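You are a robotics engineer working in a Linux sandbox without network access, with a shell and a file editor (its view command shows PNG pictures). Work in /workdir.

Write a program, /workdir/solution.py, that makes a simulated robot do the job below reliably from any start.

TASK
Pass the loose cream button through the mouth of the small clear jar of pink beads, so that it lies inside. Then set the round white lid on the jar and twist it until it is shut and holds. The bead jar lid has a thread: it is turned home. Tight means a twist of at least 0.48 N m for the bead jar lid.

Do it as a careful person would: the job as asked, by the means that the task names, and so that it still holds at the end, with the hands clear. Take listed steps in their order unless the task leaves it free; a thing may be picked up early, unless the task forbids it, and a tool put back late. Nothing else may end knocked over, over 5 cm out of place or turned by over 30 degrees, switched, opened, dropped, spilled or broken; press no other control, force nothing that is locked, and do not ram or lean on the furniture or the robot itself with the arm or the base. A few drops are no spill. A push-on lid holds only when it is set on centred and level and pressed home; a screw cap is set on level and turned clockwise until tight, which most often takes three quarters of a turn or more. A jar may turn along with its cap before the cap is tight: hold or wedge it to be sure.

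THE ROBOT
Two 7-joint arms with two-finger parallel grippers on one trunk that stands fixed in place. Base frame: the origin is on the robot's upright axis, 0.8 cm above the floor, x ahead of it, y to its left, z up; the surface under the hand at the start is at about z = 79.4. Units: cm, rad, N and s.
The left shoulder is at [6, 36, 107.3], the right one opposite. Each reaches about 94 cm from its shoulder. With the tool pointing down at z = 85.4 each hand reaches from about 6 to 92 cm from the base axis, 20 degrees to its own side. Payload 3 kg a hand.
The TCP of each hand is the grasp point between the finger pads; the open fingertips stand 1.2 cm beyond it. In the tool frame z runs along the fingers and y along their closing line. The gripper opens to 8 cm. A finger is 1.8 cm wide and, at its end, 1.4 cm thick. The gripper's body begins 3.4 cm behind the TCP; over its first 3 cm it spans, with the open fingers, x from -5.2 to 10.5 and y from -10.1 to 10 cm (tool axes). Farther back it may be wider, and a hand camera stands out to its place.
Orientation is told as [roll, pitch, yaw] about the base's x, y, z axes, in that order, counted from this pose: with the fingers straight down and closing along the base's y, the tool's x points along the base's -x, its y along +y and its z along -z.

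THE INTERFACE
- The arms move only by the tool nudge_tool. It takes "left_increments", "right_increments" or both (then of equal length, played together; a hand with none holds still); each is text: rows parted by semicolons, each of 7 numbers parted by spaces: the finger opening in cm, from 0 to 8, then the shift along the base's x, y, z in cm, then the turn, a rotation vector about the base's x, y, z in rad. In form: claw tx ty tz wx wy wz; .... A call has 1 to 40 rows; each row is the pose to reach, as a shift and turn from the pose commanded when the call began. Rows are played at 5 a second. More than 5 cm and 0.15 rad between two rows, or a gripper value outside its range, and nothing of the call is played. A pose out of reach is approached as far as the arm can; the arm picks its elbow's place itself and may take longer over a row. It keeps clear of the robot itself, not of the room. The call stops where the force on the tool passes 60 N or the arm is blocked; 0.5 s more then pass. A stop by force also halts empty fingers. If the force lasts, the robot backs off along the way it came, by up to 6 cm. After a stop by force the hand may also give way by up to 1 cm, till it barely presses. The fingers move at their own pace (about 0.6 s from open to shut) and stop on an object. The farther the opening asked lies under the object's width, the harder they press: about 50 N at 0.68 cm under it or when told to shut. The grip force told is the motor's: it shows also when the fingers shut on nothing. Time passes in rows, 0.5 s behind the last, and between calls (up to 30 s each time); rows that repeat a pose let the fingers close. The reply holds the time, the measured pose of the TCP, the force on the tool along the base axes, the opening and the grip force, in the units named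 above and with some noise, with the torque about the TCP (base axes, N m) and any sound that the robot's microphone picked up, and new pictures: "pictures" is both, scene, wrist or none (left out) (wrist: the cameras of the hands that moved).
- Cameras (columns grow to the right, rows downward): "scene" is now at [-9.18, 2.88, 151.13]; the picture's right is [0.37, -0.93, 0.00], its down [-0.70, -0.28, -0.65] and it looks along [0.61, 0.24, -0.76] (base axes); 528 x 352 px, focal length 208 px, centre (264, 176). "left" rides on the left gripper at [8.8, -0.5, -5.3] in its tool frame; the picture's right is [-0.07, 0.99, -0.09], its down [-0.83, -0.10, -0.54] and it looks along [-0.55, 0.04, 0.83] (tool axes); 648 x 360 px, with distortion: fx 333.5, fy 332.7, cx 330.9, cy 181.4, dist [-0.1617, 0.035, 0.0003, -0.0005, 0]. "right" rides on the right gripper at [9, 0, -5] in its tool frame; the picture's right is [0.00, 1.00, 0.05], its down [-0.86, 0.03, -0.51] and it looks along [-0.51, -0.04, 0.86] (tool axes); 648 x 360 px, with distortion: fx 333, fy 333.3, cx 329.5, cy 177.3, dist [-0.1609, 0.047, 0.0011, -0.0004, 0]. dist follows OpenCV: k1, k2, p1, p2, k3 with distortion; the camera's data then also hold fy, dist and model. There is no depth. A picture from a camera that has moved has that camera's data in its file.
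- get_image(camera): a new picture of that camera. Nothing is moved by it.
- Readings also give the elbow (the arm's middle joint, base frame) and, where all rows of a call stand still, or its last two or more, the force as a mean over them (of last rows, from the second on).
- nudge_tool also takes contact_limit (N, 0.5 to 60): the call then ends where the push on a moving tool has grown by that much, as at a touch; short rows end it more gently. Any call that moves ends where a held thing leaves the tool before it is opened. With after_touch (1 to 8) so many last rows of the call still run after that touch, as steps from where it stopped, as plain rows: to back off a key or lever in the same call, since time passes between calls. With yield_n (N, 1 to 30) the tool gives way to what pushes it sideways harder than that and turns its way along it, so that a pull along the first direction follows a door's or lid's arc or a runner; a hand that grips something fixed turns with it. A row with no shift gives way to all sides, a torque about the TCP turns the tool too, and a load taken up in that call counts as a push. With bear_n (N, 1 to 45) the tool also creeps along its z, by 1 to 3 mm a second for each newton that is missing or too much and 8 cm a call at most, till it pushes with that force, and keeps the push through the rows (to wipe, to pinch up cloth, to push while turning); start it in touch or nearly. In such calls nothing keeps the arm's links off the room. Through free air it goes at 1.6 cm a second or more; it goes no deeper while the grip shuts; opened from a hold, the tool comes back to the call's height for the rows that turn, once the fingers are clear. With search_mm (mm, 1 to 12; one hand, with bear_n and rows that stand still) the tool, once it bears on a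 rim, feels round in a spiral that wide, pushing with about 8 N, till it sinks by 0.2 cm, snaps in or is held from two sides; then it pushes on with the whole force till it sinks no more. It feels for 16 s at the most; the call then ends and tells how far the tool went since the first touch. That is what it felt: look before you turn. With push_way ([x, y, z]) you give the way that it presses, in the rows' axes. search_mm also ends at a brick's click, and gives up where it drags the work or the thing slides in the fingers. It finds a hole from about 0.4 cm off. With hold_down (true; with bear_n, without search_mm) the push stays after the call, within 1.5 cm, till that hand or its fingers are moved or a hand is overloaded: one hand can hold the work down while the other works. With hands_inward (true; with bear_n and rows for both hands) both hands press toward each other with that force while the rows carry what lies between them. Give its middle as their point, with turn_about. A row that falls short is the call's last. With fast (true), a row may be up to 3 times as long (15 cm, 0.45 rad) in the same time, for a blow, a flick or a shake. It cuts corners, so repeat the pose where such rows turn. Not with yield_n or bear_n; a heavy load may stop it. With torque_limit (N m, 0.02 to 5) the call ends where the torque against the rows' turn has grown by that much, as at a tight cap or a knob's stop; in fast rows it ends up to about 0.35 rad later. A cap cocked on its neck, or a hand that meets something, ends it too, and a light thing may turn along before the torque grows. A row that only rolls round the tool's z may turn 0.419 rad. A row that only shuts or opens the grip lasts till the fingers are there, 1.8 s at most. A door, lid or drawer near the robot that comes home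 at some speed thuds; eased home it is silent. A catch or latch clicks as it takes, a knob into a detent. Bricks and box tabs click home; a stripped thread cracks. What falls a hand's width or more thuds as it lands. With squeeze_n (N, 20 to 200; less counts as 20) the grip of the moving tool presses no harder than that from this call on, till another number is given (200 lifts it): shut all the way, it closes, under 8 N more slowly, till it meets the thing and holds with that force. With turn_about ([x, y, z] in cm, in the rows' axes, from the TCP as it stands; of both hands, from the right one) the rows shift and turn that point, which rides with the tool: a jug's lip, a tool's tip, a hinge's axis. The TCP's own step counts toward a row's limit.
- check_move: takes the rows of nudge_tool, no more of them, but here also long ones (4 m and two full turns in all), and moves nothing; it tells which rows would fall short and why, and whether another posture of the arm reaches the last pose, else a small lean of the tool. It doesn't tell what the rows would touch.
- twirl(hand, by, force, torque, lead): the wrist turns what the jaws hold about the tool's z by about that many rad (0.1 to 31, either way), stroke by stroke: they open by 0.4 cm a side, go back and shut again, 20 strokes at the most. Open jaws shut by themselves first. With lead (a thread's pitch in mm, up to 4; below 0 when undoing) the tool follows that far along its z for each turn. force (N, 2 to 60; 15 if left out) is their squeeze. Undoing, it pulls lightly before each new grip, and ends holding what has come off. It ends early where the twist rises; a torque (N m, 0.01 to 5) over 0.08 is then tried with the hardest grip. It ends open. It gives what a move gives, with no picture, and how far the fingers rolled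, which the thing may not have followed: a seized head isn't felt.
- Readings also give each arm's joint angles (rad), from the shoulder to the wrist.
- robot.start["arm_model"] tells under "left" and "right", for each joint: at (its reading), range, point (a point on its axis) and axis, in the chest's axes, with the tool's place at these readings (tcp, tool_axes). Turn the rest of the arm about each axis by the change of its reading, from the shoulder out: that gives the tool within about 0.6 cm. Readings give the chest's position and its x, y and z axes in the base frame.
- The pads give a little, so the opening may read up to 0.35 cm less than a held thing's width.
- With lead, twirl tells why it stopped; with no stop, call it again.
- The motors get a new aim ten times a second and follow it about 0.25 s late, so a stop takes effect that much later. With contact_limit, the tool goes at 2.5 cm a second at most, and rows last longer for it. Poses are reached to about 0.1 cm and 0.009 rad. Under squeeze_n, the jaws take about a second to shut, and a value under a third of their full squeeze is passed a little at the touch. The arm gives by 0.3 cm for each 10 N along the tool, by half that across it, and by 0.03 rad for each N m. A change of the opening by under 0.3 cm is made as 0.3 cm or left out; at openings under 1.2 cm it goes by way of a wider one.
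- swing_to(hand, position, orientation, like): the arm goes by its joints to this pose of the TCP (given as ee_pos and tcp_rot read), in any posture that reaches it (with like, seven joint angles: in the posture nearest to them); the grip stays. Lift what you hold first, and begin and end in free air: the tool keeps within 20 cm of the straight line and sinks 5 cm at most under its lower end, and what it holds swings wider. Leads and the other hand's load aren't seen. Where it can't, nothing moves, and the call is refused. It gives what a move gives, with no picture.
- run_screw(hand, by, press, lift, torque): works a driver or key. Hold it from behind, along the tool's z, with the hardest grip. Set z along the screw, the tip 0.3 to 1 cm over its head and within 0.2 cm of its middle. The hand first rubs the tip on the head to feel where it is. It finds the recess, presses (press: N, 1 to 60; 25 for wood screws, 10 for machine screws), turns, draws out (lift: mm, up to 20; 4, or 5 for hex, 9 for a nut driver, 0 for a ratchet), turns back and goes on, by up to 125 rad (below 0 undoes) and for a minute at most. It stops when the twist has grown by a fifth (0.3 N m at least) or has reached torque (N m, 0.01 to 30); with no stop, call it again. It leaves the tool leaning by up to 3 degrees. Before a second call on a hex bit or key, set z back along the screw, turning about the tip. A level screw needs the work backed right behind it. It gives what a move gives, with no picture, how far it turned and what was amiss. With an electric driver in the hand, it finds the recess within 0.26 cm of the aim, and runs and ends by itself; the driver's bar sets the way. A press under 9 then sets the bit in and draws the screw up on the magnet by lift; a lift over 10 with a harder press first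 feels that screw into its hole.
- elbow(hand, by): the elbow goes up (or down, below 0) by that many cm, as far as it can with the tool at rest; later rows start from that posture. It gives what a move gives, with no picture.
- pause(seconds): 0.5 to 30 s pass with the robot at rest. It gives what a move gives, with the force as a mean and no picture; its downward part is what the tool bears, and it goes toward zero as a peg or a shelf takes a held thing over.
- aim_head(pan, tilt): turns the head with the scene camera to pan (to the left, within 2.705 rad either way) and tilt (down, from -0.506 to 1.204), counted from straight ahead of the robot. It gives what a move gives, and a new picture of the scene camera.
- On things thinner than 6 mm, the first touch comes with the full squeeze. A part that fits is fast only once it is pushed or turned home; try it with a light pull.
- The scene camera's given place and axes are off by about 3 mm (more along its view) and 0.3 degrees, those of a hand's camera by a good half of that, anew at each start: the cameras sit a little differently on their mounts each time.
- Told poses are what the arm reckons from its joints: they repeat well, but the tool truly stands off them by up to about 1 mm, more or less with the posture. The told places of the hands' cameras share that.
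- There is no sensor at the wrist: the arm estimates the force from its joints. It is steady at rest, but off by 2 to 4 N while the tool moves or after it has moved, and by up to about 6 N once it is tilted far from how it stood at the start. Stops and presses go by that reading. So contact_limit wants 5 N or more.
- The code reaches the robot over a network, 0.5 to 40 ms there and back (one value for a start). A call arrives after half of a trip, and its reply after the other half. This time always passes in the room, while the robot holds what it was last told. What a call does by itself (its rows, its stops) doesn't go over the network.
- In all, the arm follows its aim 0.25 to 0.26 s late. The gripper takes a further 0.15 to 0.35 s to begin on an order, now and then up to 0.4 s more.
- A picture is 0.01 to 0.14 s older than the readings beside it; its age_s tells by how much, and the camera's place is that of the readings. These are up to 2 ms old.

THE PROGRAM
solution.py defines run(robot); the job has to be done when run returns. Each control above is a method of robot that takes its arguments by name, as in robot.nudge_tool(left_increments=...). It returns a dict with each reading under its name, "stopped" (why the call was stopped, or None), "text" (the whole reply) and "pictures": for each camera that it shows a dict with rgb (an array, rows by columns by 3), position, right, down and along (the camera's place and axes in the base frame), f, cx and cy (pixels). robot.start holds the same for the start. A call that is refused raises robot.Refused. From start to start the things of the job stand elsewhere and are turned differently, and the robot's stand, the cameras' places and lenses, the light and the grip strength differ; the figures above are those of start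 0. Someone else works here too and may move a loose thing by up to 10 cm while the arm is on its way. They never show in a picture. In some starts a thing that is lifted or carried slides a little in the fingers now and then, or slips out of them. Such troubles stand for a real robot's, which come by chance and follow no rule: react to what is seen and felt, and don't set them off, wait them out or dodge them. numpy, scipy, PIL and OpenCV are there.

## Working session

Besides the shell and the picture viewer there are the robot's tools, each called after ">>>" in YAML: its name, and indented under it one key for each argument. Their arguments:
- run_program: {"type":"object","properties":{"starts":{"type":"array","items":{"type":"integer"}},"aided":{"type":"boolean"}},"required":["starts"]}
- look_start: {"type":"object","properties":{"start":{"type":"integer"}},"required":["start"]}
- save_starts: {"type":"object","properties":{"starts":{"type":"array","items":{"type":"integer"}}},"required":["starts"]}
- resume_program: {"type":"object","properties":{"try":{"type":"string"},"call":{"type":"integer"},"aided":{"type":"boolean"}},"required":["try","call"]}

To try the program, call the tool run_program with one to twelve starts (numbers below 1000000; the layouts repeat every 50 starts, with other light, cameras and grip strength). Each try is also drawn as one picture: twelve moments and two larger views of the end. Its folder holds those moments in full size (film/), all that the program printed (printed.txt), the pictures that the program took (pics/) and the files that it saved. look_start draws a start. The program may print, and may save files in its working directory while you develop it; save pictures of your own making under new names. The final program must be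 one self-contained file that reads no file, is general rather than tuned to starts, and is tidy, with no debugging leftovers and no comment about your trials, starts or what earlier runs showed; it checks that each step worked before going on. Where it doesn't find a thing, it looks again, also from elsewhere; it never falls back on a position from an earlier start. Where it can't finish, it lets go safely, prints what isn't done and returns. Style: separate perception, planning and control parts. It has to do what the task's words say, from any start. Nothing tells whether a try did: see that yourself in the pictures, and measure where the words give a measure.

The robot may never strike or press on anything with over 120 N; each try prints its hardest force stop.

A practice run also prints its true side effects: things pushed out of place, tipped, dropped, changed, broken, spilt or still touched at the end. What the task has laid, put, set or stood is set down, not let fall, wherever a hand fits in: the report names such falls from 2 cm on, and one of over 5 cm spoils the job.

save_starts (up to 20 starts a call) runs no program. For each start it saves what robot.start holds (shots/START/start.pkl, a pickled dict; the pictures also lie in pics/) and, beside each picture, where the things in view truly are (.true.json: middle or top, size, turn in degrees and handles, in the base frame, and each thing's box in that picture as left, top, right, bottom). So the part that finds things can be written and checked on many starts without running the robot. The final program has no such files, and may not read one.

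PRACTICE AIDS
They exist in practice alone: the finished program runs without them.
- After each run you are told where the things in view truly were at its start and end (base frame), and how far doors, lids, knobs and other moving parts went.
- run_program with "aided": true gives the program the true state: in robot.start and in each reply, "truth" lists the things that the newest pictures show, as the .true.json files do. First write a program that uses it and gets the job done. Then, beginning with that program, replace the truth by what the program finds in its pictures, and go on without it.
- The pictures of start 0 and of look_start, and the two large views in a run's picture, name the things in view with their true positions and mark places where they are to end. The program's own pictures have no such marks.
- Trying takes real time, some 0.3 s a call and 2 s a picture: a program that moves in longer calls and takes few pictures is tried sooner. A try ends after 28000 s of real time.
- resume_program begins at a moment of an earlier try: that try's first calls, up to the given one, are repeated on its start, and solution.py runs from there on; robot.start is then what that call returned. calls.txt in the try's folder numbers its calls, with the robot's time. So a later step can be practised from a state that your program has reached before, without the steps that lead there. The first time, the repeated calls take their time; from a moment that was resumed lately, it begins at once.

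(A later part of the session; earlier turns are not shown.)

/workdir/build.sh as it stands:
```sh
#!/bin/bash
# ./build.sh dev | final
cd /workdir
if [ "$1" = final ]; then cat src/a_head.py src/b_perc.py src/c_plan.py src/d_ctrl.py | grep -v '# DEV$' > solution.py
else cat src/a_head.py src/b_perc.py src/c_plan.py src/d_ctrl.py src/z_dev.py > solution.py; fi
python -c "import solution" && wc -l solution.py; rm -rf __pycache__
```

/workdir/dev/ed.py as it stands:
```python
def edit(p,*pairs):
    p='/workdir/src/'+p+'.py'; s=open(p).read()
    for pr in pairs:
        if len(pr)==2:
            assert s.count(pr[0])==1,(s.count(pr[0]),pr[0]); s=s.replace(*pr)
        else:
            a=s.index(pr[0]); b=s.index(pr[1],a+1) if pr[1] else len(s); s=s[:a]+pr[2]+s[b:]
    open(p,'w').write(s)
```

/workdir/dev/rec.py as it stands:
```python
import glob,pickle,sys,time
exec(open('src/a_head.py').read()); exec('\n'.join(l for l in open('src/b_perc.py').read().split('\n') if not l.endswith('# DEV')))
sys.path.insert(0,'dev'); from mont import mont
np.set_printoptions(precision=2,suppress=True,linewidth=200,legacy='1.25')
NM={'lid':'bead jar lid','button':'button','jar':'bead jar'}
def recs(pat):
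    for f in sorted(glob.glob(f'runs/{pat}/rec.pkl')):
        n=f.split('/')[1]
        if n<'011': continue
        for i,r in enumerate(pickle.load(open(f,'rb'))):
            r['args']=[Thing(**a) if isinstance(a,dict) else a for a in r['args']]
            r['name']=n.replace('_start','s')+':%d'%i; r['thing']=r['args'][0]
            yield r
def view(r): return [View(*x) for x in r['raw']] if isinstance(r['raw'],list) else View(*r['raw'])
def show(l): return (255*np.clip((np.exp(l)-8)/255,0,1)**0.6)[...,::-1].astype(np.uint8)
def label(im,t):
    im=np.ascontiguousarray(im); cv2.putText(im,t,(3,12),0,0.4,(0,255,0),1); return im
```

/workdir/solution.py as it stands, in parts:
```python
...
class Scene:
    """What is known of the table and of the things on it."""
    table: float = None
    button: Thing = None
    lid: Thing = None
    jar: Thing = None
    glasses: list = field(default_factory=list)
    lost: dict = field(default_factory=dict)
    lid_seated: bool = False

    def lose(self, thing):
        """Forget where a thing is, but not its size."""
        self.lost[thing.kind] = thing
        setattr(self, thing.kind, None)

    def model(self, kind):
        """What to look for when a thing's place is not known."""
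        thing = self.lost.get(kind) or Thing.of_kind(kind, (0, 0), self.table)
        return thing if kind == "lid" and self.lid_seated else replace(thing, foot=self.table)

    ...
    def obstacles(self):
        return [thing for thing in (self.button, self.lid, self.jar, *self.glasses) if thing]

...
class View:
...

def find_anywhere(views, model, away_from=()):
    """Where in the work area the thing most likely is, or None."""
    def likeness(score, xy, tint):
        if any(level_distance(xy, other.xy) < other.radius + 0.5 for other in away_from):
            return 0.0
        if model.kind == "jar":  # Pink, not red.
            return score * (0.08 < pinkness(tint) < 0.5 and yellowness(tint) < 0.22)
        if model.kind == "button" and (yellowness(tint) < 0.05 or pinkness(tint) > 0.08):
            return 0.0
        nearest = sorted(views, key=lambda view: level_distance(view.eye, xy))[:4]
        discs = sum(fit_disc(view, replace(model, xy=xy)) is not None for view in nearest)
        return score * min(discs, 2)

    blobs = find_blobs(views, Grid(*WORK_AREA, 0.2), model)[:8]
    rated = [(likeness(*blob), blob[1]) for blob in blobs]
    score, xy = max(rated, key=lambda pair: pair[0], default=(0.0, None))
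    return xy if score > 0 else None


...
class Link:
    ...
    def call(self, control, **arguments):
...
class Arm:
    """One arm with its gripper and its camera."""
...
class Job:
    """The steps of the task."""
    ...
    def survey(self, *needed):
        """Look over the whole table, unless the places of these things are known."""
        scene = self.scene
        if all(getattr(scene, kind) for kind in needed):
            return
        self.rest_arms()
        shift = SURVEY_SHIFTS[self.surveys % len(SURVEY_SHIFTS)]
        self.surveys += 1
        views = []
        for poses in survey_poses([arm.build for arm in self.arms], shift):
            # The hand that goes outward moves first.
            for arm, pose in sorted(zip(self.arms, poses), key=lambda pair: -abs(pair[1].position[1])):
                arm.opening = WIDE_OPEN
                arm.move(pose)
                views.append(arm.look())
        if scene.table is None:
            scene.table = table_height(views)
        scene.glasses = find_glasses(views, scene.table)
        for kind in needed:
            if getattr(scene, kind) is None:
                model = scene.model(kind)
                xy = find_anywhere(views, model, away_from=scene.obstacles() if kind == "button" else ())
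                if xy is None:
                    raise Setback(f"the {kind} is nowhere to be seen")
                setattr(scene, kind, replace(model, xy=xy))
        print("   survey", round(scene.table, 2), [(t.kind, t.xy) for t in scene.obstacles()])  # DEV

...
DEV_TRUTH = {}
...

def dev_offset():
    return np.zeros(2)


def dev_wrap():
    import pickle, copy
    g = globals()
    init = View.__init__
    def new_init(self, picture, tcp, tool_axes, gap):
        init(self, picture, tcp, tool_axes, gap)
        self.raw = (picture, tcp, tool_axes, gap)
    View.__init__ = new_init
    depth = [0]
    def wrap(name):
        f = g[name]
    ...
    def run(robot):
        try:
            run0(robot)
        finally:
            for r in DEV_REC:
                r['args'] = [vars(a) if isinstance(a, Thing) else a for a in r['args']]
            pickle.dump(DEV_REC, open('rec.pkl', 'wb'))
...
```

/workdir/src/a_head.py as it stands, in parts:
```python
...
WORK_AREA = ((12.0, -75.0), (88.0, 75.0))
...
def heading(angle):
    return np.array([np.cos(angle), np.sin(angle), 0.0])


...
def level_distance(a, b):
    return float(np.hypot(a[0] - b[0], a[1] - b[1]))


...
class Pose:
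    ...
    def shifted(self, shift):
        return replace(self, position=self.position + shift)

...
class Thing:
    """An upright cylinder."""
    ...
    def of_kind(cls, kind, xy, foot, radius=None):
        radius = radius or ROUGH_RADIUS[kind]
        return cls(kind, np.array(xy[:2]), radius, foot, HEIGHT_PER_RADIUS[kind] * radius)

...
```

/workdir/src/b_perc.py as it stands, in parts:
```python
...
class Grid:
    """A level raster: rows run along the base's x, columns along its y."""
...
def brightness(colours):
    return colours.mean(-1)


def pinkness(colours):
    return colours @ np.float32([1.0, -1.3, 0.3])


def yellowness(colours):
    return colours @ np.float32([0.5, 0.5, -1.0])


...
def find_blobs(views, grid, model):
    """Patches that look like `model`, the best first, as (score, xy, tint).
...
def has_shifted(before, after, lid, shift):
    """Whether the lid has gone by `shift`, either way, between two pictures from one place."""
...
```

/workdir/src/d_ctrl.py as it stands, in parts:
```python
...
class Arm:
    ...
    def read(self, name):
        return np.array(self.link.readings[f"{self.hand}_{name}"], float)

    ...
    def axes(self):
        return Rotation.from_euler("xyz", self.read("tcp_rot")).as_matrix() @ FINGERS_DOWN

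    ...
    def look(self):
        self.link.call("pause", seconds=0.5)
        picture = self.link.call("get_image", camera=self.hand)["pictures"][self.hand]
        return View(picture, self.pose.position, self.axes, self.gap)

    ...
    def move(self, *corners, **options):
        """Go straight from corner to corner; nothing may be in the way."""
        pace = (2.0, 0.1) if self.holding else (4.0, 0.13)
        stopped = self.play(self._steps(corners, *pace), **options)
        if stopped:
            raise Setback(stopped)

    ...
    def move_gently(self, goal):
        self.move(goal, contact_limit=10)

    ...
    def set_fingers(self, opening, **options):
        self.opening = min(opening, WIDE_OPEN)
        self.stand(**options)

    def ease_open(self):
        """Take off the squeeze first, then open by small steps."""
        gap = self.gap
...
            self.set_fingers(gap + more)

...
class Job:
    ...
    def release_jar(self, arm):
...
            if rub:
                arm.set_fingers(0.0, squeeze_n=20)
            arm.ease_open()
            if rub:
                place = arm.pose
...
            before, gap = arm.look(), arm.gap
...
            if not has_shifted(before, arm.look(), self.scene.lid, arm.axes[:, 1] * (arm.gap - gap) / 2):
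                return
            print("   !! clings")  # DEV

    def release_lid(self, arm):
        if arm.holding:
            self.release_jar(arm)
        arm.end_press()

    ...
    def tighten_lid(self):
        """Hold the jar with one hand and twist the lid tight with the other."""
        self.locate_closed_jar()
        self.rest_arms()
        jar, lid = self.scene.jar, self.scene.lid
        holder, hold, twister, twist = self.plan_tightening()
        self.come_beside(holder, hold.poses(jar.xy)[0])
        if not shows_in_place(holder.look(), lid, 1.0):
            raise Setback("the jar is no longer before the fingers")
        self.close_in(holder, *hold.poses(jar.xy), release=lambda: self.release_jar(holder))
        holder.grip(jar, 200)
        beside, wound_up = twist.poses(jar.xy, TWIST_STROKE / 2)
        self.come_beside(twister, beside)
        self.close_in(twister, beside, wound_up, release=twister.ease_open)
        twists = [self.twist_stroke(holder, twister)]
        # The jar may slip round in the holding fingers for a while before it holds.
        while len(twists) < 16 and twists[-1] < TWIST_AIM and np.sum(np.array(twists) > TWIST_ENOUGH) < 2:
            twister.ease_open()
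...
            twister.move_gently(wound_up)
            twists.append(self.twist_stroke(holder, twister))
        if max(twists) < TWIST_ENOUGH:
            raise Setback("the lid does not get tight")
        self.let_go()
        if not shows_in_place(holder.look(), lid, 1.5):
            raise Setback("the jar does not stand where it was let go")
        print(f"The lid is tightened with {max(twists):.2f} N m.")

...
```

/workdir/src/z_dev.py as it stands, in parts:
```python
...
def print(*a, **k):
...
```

>>> resume_program:
  try: "013_start4"
  call: 165
  aided: true

```text
start 4: the program ran to its end; ended at 298 s after 24 calls; force stops 0; side effects: the hand isn't clear of bead jar; picture: runs/025_start4/film.png
truly, at the start (base frame, cm): button middle [48.4, -22.2, 81.5], turned 174.0 degrees; bead jar top [42.4, -18.5, 81.7], turned 55.0 degrees; bead jar middle [42.4, -18.5, 84.8], turned 55.0 degrees; bead jar lid middle [35.0, -52.6, 81.9], turned -100.0 degrees; tumbler middle [63.4, -18.8, 86.0], turned 55.0 degrees
truly, at the end (base frame, cm): button middle [43.8, -15.8, 84.6], turned 177.0 degrees; bead jar top [43.5, -16.2, 81.7], turned 47.0 degrees; bead jar middle [43.5, -16.2, 84.8], turned 47.0 degrees; bead jar lid middle [43.5, -16.2, 88.0], turned -57.0 degrees; tumbler middle [63.4, -18.8, 86.0], turned 55.0 degrees; grid paper pad middle [70.1, -53.1, 81.7], turned -129.0 degrees; large saying stamp middle [81.3, -44.7, 82.4], turned -129.0 degrees
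still [42.35, -16.2, 85.77] F [0.8, -0.2, -1.1] 7.94 [[43.6, -16.3, 88.0], [43.6, -16.3, 84.8]] None
  pull .3 [42.61, -16.11, 85.77] F [0.5, 0.1, -0.9] 7.94 [[43.6, -16.3, 88.0], [43.6, -16.3, 84.8]] None
  back .3 [42.39, -16.14, 85.78] F [1.1, -0.1, -2.2] 7.94 [[43.6, -16.3, 88.0], [43.6, -16.3, 84.8]] None
in .4 [42.33, -16.58, 85.76] F [0.7, 0.1, -0.7] 7.94 [[43.6, -16.6, 88.0], [43.6, -16.6, 84.8]] None
  pull .3 [42.69, -16.54, 85.77] F [0.9, 0.6, -2.3] 7.94 [[43.6, -16.6, 88.0], [43.6, -16.6, 84.8]] None
  back .3 [42.37, -16.55, 85.76] F [0.6, 0.6, -1.0] 7.94 [[43.6, -16.7, 88.0], [43.6, -16.7, 84.8]] None
out .8 [42.38, -15.77, 85.77] F [0.4, -0.7, 0.0] 7.94 [[43.6, -16.2, 88.0], [43.6, -16.2, 84.8]] None
  pull .3 [42.61, -15.8, 85.75] F [0.5, 0.4, -0.4] 7.94 [[43.6, -16.2, 88.0], [43.6, -16.2, 84.8]] None
  back .3 [42.36, -15.75, 85.76] F [1.6, 0.4, -0.6] 7.94 [[43.6, -16.2, 88.0], [43.6, -16.2, 84.8]] None
in .4 [42.38, -16.14, 85.72] F [0.6, 0.5, -1.7] 7.94 [[43.6, -16.2, 88.0], [43.6, -16.2, 84.8]] None
  pull .3 [42.67, -16.15, 85.75] F [0.5, 0.4, -1.1] 7.94 [[43.6, -16.2, 88.0], [43.6, -16.2, 84.8]] None
  back .3 [42.39, -16.14, 85.74] F [0.9, 0.4, -0.7] 7.94 [[43.6, -16.2, 88.0], [43.6, -16.2, 84.8]] None
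up 1 [42.36, -16.14, 86.76] F [-0.1, 0.8, -1.0] 7.94 [[43.6, -16.2, 88.0], [43.6, -16.2, 84.8]] None
  pull .3 [42.6, -16.16, 86.78] F [0.9, 1.5, -0.9] 7.94 [[43.6, -16.2, 88.0], [43.6, -16.2, 84.8]] None
  back .3 [42.37, -16.12, 86.74] F [0.4, 0.9, -0.7] 7.94 [[43.6, -16.2, 88.0], [43.6, -16.2, 84.8]] None
down 1 [42.38, -16.14, 85.74] F [0.7, 1.9, -1.7] 7.94 [[43.6, -16.2, 88.0], [43.6, -16.2, 84.8]] None
  pull .3 [42.62, -16.15, 85.78] F [-0.2, 0.3, -1.2] 7.94 [[43.6, -16.2, 88.0], [43.6, -16.2, 84.8]] None
  back .3 [42.32, -16.15, 85.79] F [-0.3, -0.7, -1.9] 7.94 [[43.6, -16.2, 88.0], [43.6, -16.2, 84.8]] None
up 2 [42.33, -16.13, 87.78] F [0.9, -0.1, -0.4] 7.94 [[43.5, -16.2, 88.0], [43.5, -16.2, 84.8]] None
  pull .3 [42.62, -16.13, 87.77] F [1.3, 0.4, -0.3] 7.94 [[43.5, -16.2, 88.0], [43.5, -16.2, 84.8]] None
  back .3 [42.41, -16.13, 87.79] F [0.9, 1.0, -0.5] 7.94 [[43.5, -16.2, 88.0], [43.5, -16.2, 84.8]] None
up 1 [42.39, -16.11, 88.71] F [0.8, 0.1, -2.4] 7.94 [[43.5, -16.2, 88.0], [43.5, -16.2, 84.8]] None
  pull .3 [42.62, -16.15, 88.73] F [0.1, 1.0, -0.3] 7.94 [[43.5, -16.2, 88.0], [43.5, -16.2, 84.8]] None
  back .3 [42.4, -16.15, 88.74] F [1.4, -0.2, -1.0] 7.94 [[43.5, -16.2, 88.0], [43.5, -16.2, 84.8]] None
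```

```bash
cd /workdir
python - <<'E'
exec(open('/workdir/dev/ed.py').read())
edit('d_ctrl',
 ('''        """Let go of the jar or of its lid; if it clings''','''    def release_lid''','''        """Let go of the jar or of its lid; if it clings to a pad, set it back and rub it off."""
        for rub in (0.0, 0.4, 0.6, 0.8):
            if rub:
                arm.set_fingers(0.0, squeeze_n=20)
            arm.ease_open()
            if rub:
                place = arm.pose
                arm.move(place.shifted(rub * heading(place.yaw)))
                arm.move(place)
            before, gap = arm.look(), arm.gap
            arm.set_fingers(gap + 1.2)
            if not has_shifted(before, arm.look(), self.scene.lid, arm.axes[:, 1] * (arm.gap - gap) / 2):
                return
            print("   !! clings")  # DEV

'''),
 ('''        for more in (0.05, 0.4, 0.8, 1.5):''','''        for more in (0.05, 0.4, 0.8):'''),
 ('''            twister.ease_open()
            twister.move_gently(wound_up)
''','''            twister.ease_open()
            twister.set_fingers(lid.opening)
            twister.move_gently(wound_up)
'''),
)
E
./build.sh dev; cat dev/t5.py; cat dev/t2.py | head -40
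```

```text
1357 solution.py
exec(open('dev/rec.py').read())
pat=sys.argv[1]; kinds=sys.argv[2].split(',')
for r in recs(pat):
    t=r['thing']
    if t.kind not in kinds or r['f'] not in('find_near','find_anywhere'): continue
    xy=globals()[r['f']](view(r),*r['args'])
    c=r['truth'].get(NM[t.kind],{}).get('centre',t.xy)[:2]
    print(r['name'],r['f'][5:],t.kind,'was',None if r['result'] is None else r['result']-c,'now',None if xy is None else xy-c)
exec(open('dev/ld.py').read())
NM={'lid':'bead jar lid','button':'button','jar':'bead jar'}
for n,rec in data():
    V=[r['view'] for r in rec[:8]];T=rec[7]['truth']
    z=table_height(V);o=n+' '
    for k in NM:
        xy=find_anywhere(V,Thing.of_kind(k,(0,0),z)); o+=f"{k} {None if xy is None else round(level_distance(xy,T[NM[k]]['centre']),2)} "
    for r in rec[8:]:
        k={'nadir':'jar'}.get(r['tag'],r['tag']);c=np.array(r['truth'][NM[k]]['centre'][:2]);t=Thing.of_kind(k,c+[1,1],z)
        xy=find_near(r['view'],t,6); o+=f"| {r['tag']} {None if xy is None else round(level_distance(xy,c),2)} "
        if r['tag']=='nadir' and xy is not None:
            import io,contextlib; f=io.StringIO()
            with contextlib.redirect_stdout(f): m=fit_mouth(r['view'],replace(t,xy=xy))
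            o+=f"{None if m is None else m-c} s{f.getvalue().split()[1]}"
    print(o)
```

```bash
cd /workdir && cat dev/ld.py; cat > dev/surv.py <<'E'
# all survey view sets: (name, views, table, truth)
def surveys():
    g={}; exec(open('dev/ld.py').read(),g)
    for n,rec in g['data']():
        V=[r['view'] for r in rec[:8]];T=rec[7]['truth']
        for v in V: v.__class__=View
        yield n,V,T['bead jar']['foot_top_z'][0]+0.3,T
    for r in recs('*'):
        if r['f']=='find_anywhere' and r['thing'].kind=='jar':
            yield r['name'],view(r),r['thing'].foot,r['truth']
E
cat > dev/t6.py <<'E'
exec(open('dev/rec.py').read()); exec(open('dev/surv.py').read())
for n,V,z,T in surveys():
    c=T['bead jar']['centre']; o=n+' '
    for s,xy,tint in find_blobs(V,Grid(*WORK_AREA,0.2),Thing.of_kind('jar',(0,0),z))[:8]:
        true=level_distance(xy,c)<2
        if true or (0.05<pinkness(tint)<0.6 and yellowness(tint)<.3 and s>0.06): o+=f"{'*' if true else ''}[{xy[0]:.0f},{xy[1]:.0f} s{s:.2f} p{pinkness(tint):.2f} y{yellowness(tint):.2f} b{brightness(tint):.2f}] "
    print(o)
E
python dev/t6.py
```

```text
import glob,pickle,sys,time
exec(open('src/a_head.py').read()); exec(open('src/b_perc.py').read())
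sys.path.insert(0,'dev'); from mont import mont
np.set_printoptions(precision=2,suppress=True,linewidth=200)
def data():
    for f in sorted(glob.glob('runs/009_*/rec.pkl')+glob.glob('runs/010_*/rec.pkl')):
        rec=pickle.load(open(f,'rb'))
        for r in rec: r['view']=View(r['pic'],*r['pose'],r['gap'])
        yield f.split('/')[1][4:],rec
def show(l): return (255*np.clip((np.exp(l)-8)/255,0,1)**0.6)[...,::-1].astype(np.uint8)
start13 *[62,-0 s0.13 p0.22 y0.06 b-0.68] 
start2 *[67,6 s0.08 p0.19 y0.05 b-0.72] 
start4 *[42,-18 s0.14 p0.22 y0.04 b-0.57] 
start7 *[61,15 s0.10 p0.22 y0.10 b-0.73] [84,-59 s0.08 p0.25 y-0.15 b-1.12] 
start1 *[62,-9 s0.14 p0.22 y0.10 b-0.78] [79,-59 s0.11 p0.20 y-0.13 b-1.11] 
start17 *[44,-16 s0.21 p0.33 y0.07 b-0.58] 
start18 *[49,17 s0.20 p0.32 y-0.00 b-0.80] 
start3 *[27,-2 s0.16 p0.27 y0.03 b-0.83] 
start30 *[64,27 s0.09 p0.17 y0.05 b-0.55] 
start5 *[47,-10 s0.10 p0.19 y0.06 b-0.74] [77,-67 s0.06 p0.26 y-0.17 b-1.31] 
start6 *[52,-0 s0.14 p0.21 y0.05 b-0.56] 
start9 *[54,1 s0.18 p0.25 y0.10 b-0.63] [73,-49 s0.17 p0.57 y0.22 b-0.86] 
011s0:0 [74,-55 s0.24 p0.59 y0.21 b-1.02] *[60,-2 s0.15 p0.22 y0.10 b-0.69] [78,-51 s0.06 p0.26 y0.19 b-1.46] 
011s0:27 [75,-54 s0.21 p0.59 y0.19 b-0.94] *[59,-2 s0.09 p0.15 y0.10 b-0.56] 
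011s0:39 *[59,-2 s0.10 p0.17 y0.08 b-0.56] 
011s0:51 [75,-55 s0.24 p0.59 y0.20 b-0.95] *[59,-2 s0.10 p0.15 y0.10 b-0.59] [78,-51 s0.06 p0.26 y0.18 b-1.47] 
011s0:62 [75,-54 s0.22 p0.60 y0.19 b-0.94] *[59,-2 s0.09 p0.15 y0.10 b-0.57] 
012s0:0 [74,-55 s0.23 p0.58 y0.21 b-1.00] *[60,-2 s0.15 p0.21 y0.10 b-0.69] 
013s1:0 *[62,-9 s0.13 p0.21 y0.09 b-0.83] [79,-59 s0.12 p0.20 y-0.13 b-1.12] 
013s2:0 *[67,6 s0.09 p0.21 y0.06 b-0.68] 
013s3:0 *[27,-2 s0.15 p0.26 y0.03 b-0.91] 
013s30:0 *[64,26 s0.10 p0.18 y0.06 b-0.47] 
013s4:0 *[42,-18 s0.13 p0.21 y0.07 b-0.62] 
013s6:0 *[52,-0 s0.14 p0.20 y0.05 b-0.65] 
021s2:0 *[67,6 s0.08 p0.19 y0.05 b-0.75] 
021s3:0 *[27,-2 s0.15 p0.27 y0.03 b-0.94] 
021s4:0 *[42,-18 s0.13 p0.21 y0.07 b-0.60] 
021s6:0 *[52,-0 s0.14 p0.19 y0.05 b-0.63] 
022s1:0 *[62,-9 s0.13 p0.21 y0.09 b-0.81] [79,-59 s0.12 p0.20 y-0.13 b-1.10] 
022s13:0 *[62,0 s0.14 p0.24 y0.06 b-0.60] 
022s14:0 [75,-52 s0.21 p0.58 y0.21 b-1.59] *[61,18 s0.11 p0.20 y0.05 b-0.76] 
022s17:0 *[44,-16 s0.19 p0.31 y0.07 b-0.67] 
022s30:0 *[64,27 s0.09 p0.16 y0.05 b-0.54] 
022s53:0 *[27,-2 s0.15 p0.25 y0.07 b-1.03] 
023s103:0 [65,-71 s0.16 p0.25 y-0.18 b-0.96] *[27,-2 s0.11 p0.20 y0.07 b-1.04] 
023s103:13 [65,-71 s0.18 p0.26 y-0.20 b-0.99] 
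023s103:24 *[27,-3 s0.11 p0.21 y0.06 b-1.01] 
023s14:0 [75,-52 s0.22 p0.58 y0.21 b-1.60] *[61,18 s0.10 p0.20 y0.05 b-0.75] 
023s19:0 *[49,-15 s0.15 p0.28 y0.10 b-0.62] 
023s20:0 *[60,16 s0.12 p0.21 y0.06 b-0.79] 
023s25:0 *[53,2 s0.17 p0.26 y0.06 b-0.69] [78,-61 s0.12 p0.23 y-0.13 b-1.13] 
023s27:0 [65,-65 s0.19 p0.58 y0.28 b-1.37] *[54,-5 s0.10 p0.24 y0.11 b-0.66] 
023s33:0 *[60,17 s0.12 p0.24 y0.05 b-0.54] 
023s7:0 *[61,15 s0.11 p0.22 y0.10 b-0.73] [84,-59 s0.08 p0.23 y-0.13 b-1.14] 
```

```bash
cd /workdir && python - <<'E'
exec(open('/workdir/dev/ed.py').read())
edit('a_head',
 ('''    lost: dict = field(default_factory=dict)
''','''    lost: list = field(default_factory=list)    # things, at places where they were not found
'''),
 ('''        self.lost[thing.kind] = thing
''','''        self.lost.append(thing)
'''),
 ('''        thing = self.lost.get(kind) or Thing.of_kind(kind, (0, 0), self.table)
''','''        thing = (self.misses(kind) or [Thing.of_kind(kind, (0, 0), self.table)])[-1]
'''),
 ('''    def model(self, kind):''','''    def misses(self, kind):
        return [thing for thing in self.lost if thing.kind == kind]

    def model(self, kind):'''))
edit('b_perc',
 ('''def find_anywhere(views, model, away_from=()):
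    """Where in the work area the thing most likely is, or None."""
''','''def find_anywhere(views, model, away_from, misses):
    """Where in the work area the thing most likely is, or None.

    Places where it has been sought in vain count less.
    """
'''),
 ('''  # Pink, not red.
            return score * (0.08 < pinkness(tint) < 0.5 and yellowness(tint) < 0.22)''','''  # Pink, neither red nor purple.
            return score * (0.08 < pinkness(tint) < 0.46 and -0.07 < yellowness(tint) < 0.2)'''),
 ('''    rated = [(likeness(*blob), blob[1]) for blob in blobs]
''','''    rated = [(likeness(score, xy, tint) * 0.4 ** sum(level_distance(xy, miss.xy) < 2.0 for miss in misses), xy)
             for score, xy, tint in blobs]
'''))
edit('d_ctrl',
 ('''find_anywhere(views, model, away_from=scene.obstacles() if kind == "button" else ())''','''find_anywhere(views, model, scene.obstacles() if kind == "button" else (), scene.misses(kind))'''))
edit('z_dev',
 ('''def dev_offset():''','''def dev_wrap''','''DEV_MODES = {}
DEV_COUNT = {}


def dev_event(name):
    """The fault to inject at this event, if any."""
    DEV_COUNT[name] = DEV_COUNT.get(name, 0) + 1
    if 'bead jar' not in DEV_TRUTH:
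        return None
    c = DEV_TRUTH['bead jar']['centre']
    for xy, mode in DEV_MODES.items():
        if level_distance(xy, c) < 0.9 and (name, DEV_COUNT[name]) in mode:
            print('   !! inject', name, DEV_COUNT[name])
            return mode[name, DEV_COUNT[name]]


def dev_offset():
    return np.array(dev_event('offset') or (0.0, 0.0))


def dev_faults():
    locate, play = Job.locate, Arm.play
    def new_locate(self, arm, thing):
        locate(self, arm, thing)
        shift = dev_event('locate ' + thing.kind)
        if shift:
            thing.xy = thing.xy + shift
    def new_play(self, poses, **options):
        r = play(self, poses, **options)
        if self.holding and dev_event('carry lid' if self.gap > 4 else 'carry button'):
            self.link.call('nudge_tool', **{self.hand + '_increments': '; '.join([f'{self.gap + 0.5} 0 0 0 0 0 0'] * 3)})
            self.link.call('nudge_tool', **{self.hand + '_increments': '; '.join(['0 0 0 0 0 0 0'] * 3)})
            return 'injected: the held thing left the tool'
        return r
    Job.locate, Arm.play = new_locate, new_play


'''),
 ('''\ndev_wrap()''','''\ndev_wrap()\ndev_faults()'''),
 ('''r['args'] = [vars(a) if isinstance(a, Thing) else a for a in r['args']]''','''r['args'] = [vars(a) if isinstance(a, Thing) else () if isinstance(a, list) else a for a in r['args']]'''))
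E
./build.sh dev; cat >> solution.py <<'E'
DEV_MODES.update({
 (59.5,-2.3):{('carry lid',1):1},                       # 0
 (46.7,-10.3):{('carry lid',3):1},                      # 5
 (42.3,-5.1):{('offset',1):(0.7,0.4)},                  # 8
 (53.9,1.4):{('locate lid',1):(4,-5),('locate lid',3):(1.5,1.0),('locate lid',5):(-3,3)},  # 9
 (52.9,6.4):{('locate jar',2):(3,-6),('carry lid',2):1},       # 11
 (49.1,11.3):{('locate jar',4):(-4,4),('locate lid',4):(0,6)},  # 12
})
E
```

```text
1398 solution.py
```

>>> run_program:
  starts: [50,5,8,9,11,12]
  aided: true

```text
start 50: the program ran to its end; ended at 316 s after 228 calls; force stops 0; side effects: none; picture: runs/026_start50/film.png
truly, at the start (base frame, cm): button middle [60.6, 32.0, 79.6], turned -43.0 degrees; bead jar top [59.5, -2.3, 79.8], turned 10.0 degrees; bead jar middle [59.5, -2.3, 82.9], turned 10.0 degrees; bead jar lid middle [62.2, -15.8, 80.0], turned -39.0 degrees; tumbler middle [44.9, 48.5, 84.2], turned -22.0 degrees; round greeting stamp middle [80.6, -38.3, 80.2], turned 93.0 degrees; stamp positioner lid middle [80.2, -39.9, 80.6], turned to -0.0 degrees (shut 0.0, open 174.0); stamp positioner middle [81.1, -39.9, 80.0], turned -87.0 degrees
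truly, at the end (base frame, cm): button middle [60.6, 32.0, 79.6], turned -43.0 degrees; bead jar top [59.5, -2.3, 79.8], turned 10.0 degrees; bead jar middle [59.5, -2.3, 82.9], turned 10.0 degrees; tumbler middle [44.9, 48.5, 84.2], turned -22.0 degrees
truly, parts that move: stamp positioner lid turns from 0 (shut) to 174 (open) degrees: -0 at the start, -0 to -0 on the way, -0 at the end; red ink pad lid turns from 0 (shut) to 118 (open) degrees: -0 at the start, -0 to -0 on the way, -0 at the end; blue ink pad lid turns from 0 (shut) to 118 (open) degrees: -0 at the start, -0 to -0 on the way, -0 at the end; garden stamp case spine turns from 0 (shut) to 90 (open) degrees: 90 at the start, 90 to 90 on the way, 90 at the end; tea stamp case spine turns from 0 (shut) to 90 (open) degrees: -0 at the start, -0 to -0 on the way, -0 at the end; tea stamp case sleeve turns from 0 (shut) to 5 (open) degrees: -0 at the start, -0 to -0 on the way, -0 at the end; garden stamp case sleeve turns from 0 (shut) to 5 (open) degrees: -0 at the start, -0 to -0 on the way, -0 at the end; tea stamp case lid turns from 0 (shut) to 90 (open) degrees: -0 at the start, -0 to -0 on the way, -0 at the end
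Setback in putting the button into the jar: the jar is nowhere to be seen
Setback in putting the button into the jar: the jar is nowhere to be seen
Setback in putting the button into the jar: the jar is nowhere to be seen
Setback in putting the button into the jar: the jar is nowhere to be seen
Setback in putting the button into the jar: the jar is nowhere to be seen
Setback in putting the button into the jar: the jar is nowhere to be seen
Setback in putting the button into the jar: the jar is nowhere to be seen
Setback in putting the button into the jar: the jar is nowhere to be seen
Not done: putting the button into the jar, setting the lid on the jar, turning the lid home, tightening the lid

start 5: the program ran to its end; ended at 381 s after 281 calls; force stops 0; side effects: none; picture: runs/026_start5/film.png
truly, at the start (base frame, cm): button middle [54.4, -5.5, 81.5], turned -23.0 degrees; bead jar top [46.7, -10.3, 81.8], turned -97.0 degrees; bead jar middle [46.7, -10.3, 84.8], turned -97.0 degrees; bead jar lid middle [50.2, -23.5, 82.0], turned -52.0 degrees; tumbler middle [57.0, 14.0, 86.1], turned 17.0 degrees; stamp positioner lid middle [68.0, -49.6, 82.6], turned to -0.0 degrees (shut 0.0, open 174.0); round greeting stamp middle [68.5, -48.1, 82.1], turned 85.0 degrees; stamp positioner middle [68.8, -49.7, 81.9], turned -95.0 degrees
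truly, at the end (base frame, cm): button middle [46.8, -10.7, 84.7], turned -87.0 degrees; bead jar top [46.7, -10.3, 81.8], turned -97.0 degrees; bead jar middle [46.7, -10.3, 84.8], turned -97.0 degrees; red ink pad lid middle [56.4, -65.7, 82.9], turned to -0.0 degrees (shut 0.0, open 118.0)
truly, parts that move: stamp positioner lid turns from 0 (shut) to 174 (open) degrees: -0 at the start, -0 to -0 on the way, -0 at the end; red ink pad lid turns from 0 (shut) to 118 (open) degrees: -0 at the start, -0 to -0 on the way, -0 at the end; blue ink pad lid turns from 0 (shut) to 118 (open) degrees: -0 at the start, -0 to -0 on the way, -0 at the end; garden stamp case spine turns from 0 (shut) to 90 (open) degrees: 90 at the start, 90 to 90 on the way, 90 at the end; month stamp case spine turns from 0 (shut) to 90 (open) degrees: -0 at the start, -0 to -0 on the way, -0 at the end; tea stamp case lid turns from 0 (shut) to 90 (open) degrees: -0 at the start, -0 to -0 on the way, -0 at the end; tea stamp case sleeve turns from 0 (shut) to 5 (open) degrees: -0 at the start, -0 to -0 on the way, -0 at the end; tea stamp case spine turns from 0 (shut) to 90 (open) degrees: -0 at the start, -0 to -0 on the way, -0 at the end
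   !! inject carry lid 3
Setback in setting the lid on the jar: injected: the held thing left the tool
Setback in setting the lid on the jar: the lid is no longer where it was
Setback in setting the lid on the jar: the lid is nowhere to be seen
Setback in setting the lid on the jar: the lid is nowhere to be seen
Setback in setting the lid on the jar: the lid is nowhere to be seen
Setback in setting the lid on the jar: the lid is nowhere to be seen
Setback in setting the lid on the jar: the lid is nowhere to be seen
Setback in setting the lid on the jar: the lid is nowhere to be seen
Not done: setting the lid on the jar, turning the lid home, tightening the lid

start 8: the program ran to its end; ended at 469 s after 337 calls; force stops 0; side effects: none; picture: runs/026_start8/film.png
truly, at the start (base frame, cm): button middle [61.4, 1.5, 80.7], turned 64.0 degrees; bead jar top [42.3, -5.1, 80.9], turned 10.0 degrees; bead jar middle [42.3, -5.1, 84.0], turned 10.0 degrees; bead jar lid middle [58.9, -13.1, 81.1], turned -43.0 degrees; tumbler middle [56.4, 19.5, 85.2], turned 160.0 degrees; round greeting stamp middle [78.9, -37.2, 81.3], turned 96.0 degrees; stamp positioner lid middle [78.7, -38.8, 81.7], turned to -0.0 degrees (shut 0.0, open 174.0); tea stamp case sleeve middle [87.6, 24.5, 82.7], turned to -0.0 degrees (shut 0.0, open 5.0); stamp positioner middle [79.5, -38.7, 81.1], turned -84.0 degrees; tea stamp case lid middle [87.6, 24.0, 82.5], turned to -0.0 degrees (shut 0.0, open 90.0); grid paper pad middle [80.9, 8.6, 80.9], turned -84.0 degrees; tea stamp case middle [87.6, 24.4, 81.5], turned -84.0 degrees; tea stamp case spine middle [86.9, 31.5, 81.9], turned to -0.0 degrees (shut 0.0, open 90.0); December stamp middle [86.4, 8.0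, 81.6], turned -125.0 degrees; sailboat stamp middle [88.4, 6.7, 82.2], turned 55.0 degrees; gift tag stamp middle [91.2, 10.1, 81.6], turned -125.0 degrees
truly, at the end (base frame, cm): button middle [43.0, -5.1, 83.9], turned 122.0 degrees; bead jar top [42.8, -5.2, 80.9], turned 10.0 degrees; bead jar middle [42.8, -5.2, 84.0], turned 10.0 degrees
truly, parts that move: stamp positioner lid turns from 0 (shut) to 174 (open) degrees: -0 at the start, -0 to -0 on the way, -0 at the end; tea stamp case sleeve turns from 0 (shut) to 5 (open) degrees: -0 at the start, -0 to -0 on the way, -0 at the end; tea stamp case lid turns from 0 (shut) to 90 (open) degrees: -0 at the start, -0 to -0 on the way, -0 at the end; tea stamp case spine turns from 0 (shut) to 90 (open) degrees: -0 at the start, -0 to -0 on the way, -0 at the end; red ink pad lid turns from 0 (shut) to 118 (open) degrees: -0 at the start, -0 to -0 on the way, -0 at the end; month stamp case spine turns from 0 (shut) to 90 (open) degrees: -0 at the start, -0 to -0 on the way, -0 at the end; month stamp case lid turns from 0 (shut) to 90 (open) degrees: -0 at the start, -0 to -0 on the way, -0 at the end; month stamp case sleeve turns from 0 (shut) to 5 (open) degrees: 0 at the start, 0 to 0 on the way, 0 at the end
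   !! inject offset 1
Setback in turning the lid home: the lid is no longer where it was
Setback in turning the lid home: the lid is nowhere to be seen
Setback in turning the lid home: the lid is nowhere to be seen
Setback in turning the lid home: the lid is nowhere to be seen
Setback in turning the lid home: the lid is nowhere to be seen
Setback in turning the lid home: the lid is nowhere to be seen
Setback in turning the lid home: the lid is nowhere to be seen
Setback in turning the lid home: the lid is nowhere to be seen
Not done: turning the lid home, tightening the lid

start 9: the program ran to its end; ended at 366 s after 268 calls; force stops 0; side effects: none; picture: runs/026_start9/film.png
truly, at the start (base frame, cm): button middle [59.7, 35.4, 70.0], turned -92.0 degrees; bead jar top [53.9, 1.4, 70.3], turned -145.0 degrees; bead jar middle [53.9, 1.4, 72.9], turned -145.0 degrees; bead jar lid middle [53.4, -11.4, 70.4], turned -86.0 degrees; garden stamp case middle [72.1, 41.7, 70.4], turned -83.0 degrees; garden stamp case spine middle [71.2, 48.7, 70.2], turned to 90.0 degrees (shut 0.0, open 90.0); tumbler middle [49.0, 53.0, 74.5], turned -179.0 degrees; round greeting stamp middle [78.0, -34.6, 70.6], turned 96.0 degrees; stamp positioner lid middle [77.8, -36.0, 70.9], turned to -0.0 degrees (shut 0.0, open 174.0); tea stamp case spine middle [85.1, 25.8, 71.1], turned to -0.0 degrees (shut 0.0, open 90.0); stamp positioner middle [78.5, -36.0, 70.4], turned -84.0 degrees; tea stamp case sleeve middle [85.7, 19.6, 71.8], turned to -0.0 degrees (shut 0.0, open 5.0); tea stamp case lid middle [85.8, 19.2, 71.6], turned to -0.0 degrees (shut 0.0, open 90.0); tea stamp case middle [85.7, 19.5, 70.8], turned -84.0 degrees; garden stamp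 case sleeve middle [70.3, 55.6, 70.1], turned to -0.0 degrees (shut 0.0, open 5.0); garden stamp case lid middle [70.3, 56.1, 70.3], turned to 90.0 degrees (shut 0.0, open 90.0)
truly, at the end (base frame, cm): button middle [53.6, 1.2, 72.8], turned -58.0 degrees; bead jar top [53.7, 1.3, 70.3], turned -149.0 degrees; bead jar middle [53.7, 1.3, 72.9], turned -149.0 degrees
truly, parts that move: garden stamp case spine turns from 0 (shut) to 90 (open) degrees: 90 at the start, 90 to 90 on the way, 90 at the end; stamp positioner lid turns from 0 (shut) to 174 (open) degrees: -0 at the start, -0 to -0 on the way, -0 at the end; tea stamp case spine turns from 0 (shut) to 90 (open) degrees: -0 at the start, -0 to -0 on the way, -0 at the end; tea stamp case sleeve turns from 0 (shut) to 5 (open) degrees: -0 at the start, -0 to -0 on the way, -0 at the end; tea stamp case lid turns from 0 (shut) to 90 (open) degrees: -0 at the start, -0 to -0 on the way, -0 at the end; garden stamp case sleeve turns from 0 (shut) to 5 (open) degrees: -0 at the start, -0 to -0 on the way, -0 at the end; garden stamp case lid turns from 0 (shut) to 90 (open) degrees: 90 at the start, 90 to 90 on the way, 90 at the end; month stamp case spine turns from 0 (shut) to 90 (open) degrees: -0 at the start, -0 to -0 on the way, -0 at the end
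   !! inject locate lid 1
Setback in setting the lid on the jar: the lid is no longer under the fingers
   !! inject locate lid 3
Setback in turning the lid home: stopped in row 1 (right hand): the force on the tool changed by as much as was asked; the commanded pose now lies on the row's line, as far along as the tool got
   !! inject locate lid 5
Setback in tightening the lid: stopped in row 2 (right hand): the force on the tool changed by as much as was asked; the commanded pose now lies on the row's line, as far along as the tool got
The lid is tightened with 0.89 N m.
The job is done.

start 11: the program ran to its end; ended at 692 s after 470 calls; force stops 0; side effects: bead jar was pushed out of place; picture: runs/026_start11/film.png
truly, at the start (base frame, cm): button middle [64.2, 22.8, 75.1], turned -63.0 degrees; bead jar top [52.9, 6.4, 75.3], turned 118.0 degrees; bead jar middle [52.9, 6.4, 78.1], turned 118.0 degrees; bead jar lid middle [65.7, -11.8, 75.5], turned -143.0 degrees; tumbler middle [59.3, 39.7, 79.6], turned -106.0 degrees; round greeting stamp middle [82.6, -32.3, 75.6], turned 94.0 degrees; stamp positioner lid middle [82.4, -33.8, 76.0], turned to -0.0 degrees (shut 0.0, open 174.0); stamp positioner middle [83.1, -33.7, 75.4], turned -86.0 degrees; month stamp case spine middle [93.9, 1.5, 76.2], turned to -0.0 degrees (shut 0.0, open 90.0)
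truly, at the end (base frame, cm): button middle [58.1, 2.6, 77.9], turned 0.0 degrees; bead jar top [57.8, 2.7, 75.3], turned 117.0 degrees; bead jar middle [57.8, 2.7, 78.1], turned 117.0 degrees
truly, parts that move: stamp positioner lid turns from 0 (shut) to 174 (open) degrees: -0 at the start, -0 to -0 on the way, -0 at the end; month stamp case spine turns from 0 (shut) to 90 (open) degrees: -0 at the start, -0 to -0 on the way, -0 at the end; tea stamp case lid turns from 0 (shut) to 90 (open) degrees: -0 at the start, -0 to -0 on the way, -0 at the end; tea stamp case sleeve turns from 0 (shut) to 5 (open) degrees: -0 at the start, -0 to -0 on the way, -0 at the end; tea stamp case spine turns from 0 (shut) to 90 (open) degrees: -0 at the start, -0 to -0 on the way, -0 at the end; garden stamp case spine turns from 0 (shut) to 90 (open) degrees: 90 at the start, 90 to 90 on the way, 90 at the end; month stamp case lid turns from 0 (shut) to 90 (open) degrees: -0 at the start, -0 to -0 on the way, -0 at the end; garden stamp case sleeve turns from 0 (shut) to 5 (open) degrees: -0 at the start, -0 to -0 on the way, -0 at the end
   !! inject locate jar 2
Setback in putting the button into the jar: the jar's mouth is not under the fingers
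   !! inject carry lid 2
Setback in setting the lid on the jar: injected: the held thing left the tool
Setback in setting the lid on the jar: the lid lies on the rim, not round the neck
Setback in setting the lid on the jar: the lid lies on the rim, not round the neck
Setback in setting the lid on the jar: the lid lies on the rim, not round the neck
Setback in setting the lid on the jar: the lid lies on the rim, not round the neck
Setback in setting the lid on the jar: the lid lies on the rim, not round the neck
Setback in setting the lid on the jar: the lid lies on the rim, not round the neck
Setback in setting the lid on the jar: the lid lies on the rim, not round the neck
Not done: setting the lid on the jar, turning the lid home, tightening the lid

start 12: the program ran to its end; ended at 410 s after 316 calls; force stops 0; side effects: none; picture: runs/026_start12/film.png
truly, at the start (base frame, cm): button middle [54.1, 29.2, 73.2], turned -11.0 degrees; bead jar top [49.1, 11.3, 73.4], turned -2.0 degrees; bead jar middle [49.1, 11.3, 76.2], turned -2.0 degrees; bead jar lid middle [56.2, -14.0, 73.6], turned -72.0 degrees; garden stamp case middle [76.5, 47.6, 73.5], turned -84.0 degrees; garden stamp case spine middle [75.7, 54.9, 73.3], turned to 90.0 degrees (shut 0.0, open 90.0); round greeting stamp middle [81.7, -32.0, 73.7], turned 95.0 degrees; stamp positioner lid middle [81.5, -33.5, 74.1], turned to -0.0 degrees (shut 0.0, open 174.0); garden stamp case sleeve middle [74.9, 62.2, 73.2], turned to -0.0 degrees (shut 0.0, open 5.0); stamp positioner middle [82.2, -33.4, 73.5], turned -85.0 degrees; garden stamp case lid middle [74.8, 62.6, 73.4], turned to 90.0 degrees (shut 0.0, open 90.0); tea stamp case spine middle [89.9, 30.9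, 74.3], turned to -0.0 degrees (shut 0.0, open 90.0); tea stamp case sleeve middle [90.5, 24.4, 75.0], turned to -0.0 degrees (shut 0.0, open 5.0); tea stamp case lid middle [90.5, 24.0, 74.8], turned to -0.0 degrees (shut 0.0, open 90.0); grid paper pad middle [84.1, 9.9, 73.4], turned -85.0 degrees; tea stamp case middle [90.5, 24.3, 73.9], turned -85.0 degrees
truly, at the end (base frame, cm): button middle [49.5, 11.7, 76.0], turned 37.0 degrees; bead jar top [49.3, 11.4, 73.4], turned -19.0 degrees; bead jar middle [49.3, 11.4, 76.2], turned -19.0 degrees
truly, parts that move: garden stamp case spine turns from 0 (shut) to 90 (open) degrees: 90 at the start, 90 to 90 on the way, 90 at the end; stamp positioner lid turns from 0 (shut) to 174 (open) degrees: -0 at the start, -0 to -0 on the way, -0 at the end; garden stamp case sleeve turns from 0 (shut) to 5 (open) degrees: -0 at the start, -0 to -0 on the way, -0 at the end; garden stamp case lid turns from 0 (shut) to 90 (open) degrees: 90 at the start, 90 to 90 on the way, 90 at the end; tea stamp case spine turns from 0 (shut) to 90 (open) degrees: -0 at the start, -0 to -0 on the way, -0 at the end; tea stamp case sleeve turns from 0 (shut) to 5 (open) degrees: -0 at the start, -0 to -0 on the way, -0 at the end; tea stamp case lid turns from 0 (shut) to 90 (open) degrees: -0 at the start, -0 to -0 on the way, -0 at the end; month stamp case spine turns from 0 (shut) to 90 (open) degrees: -0 at the start, -0 to -0 on the way, -0 at the end
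   !! 84.2 ['heard: thud', 'stopped in row 15 (left hand): the held thing left the tool; the commanded pose is now the measured one']
Setback in putting the button into the jar: stopped in row 15 (left hand): the held thing left the tool; the commanded pose is now the measured one
   !! 120.6 ['stopped in row 8 (left hand): the held thing left the tool; the commanded pose is now the measured one']
Setback in putting the button into the jar: stopped in row 8 (left hand): the held thing left the tool; the commanded pose is now the measured one
   !! inject locate jar 4
The lid is tightened with 0.84 N m.
The job is done.
```

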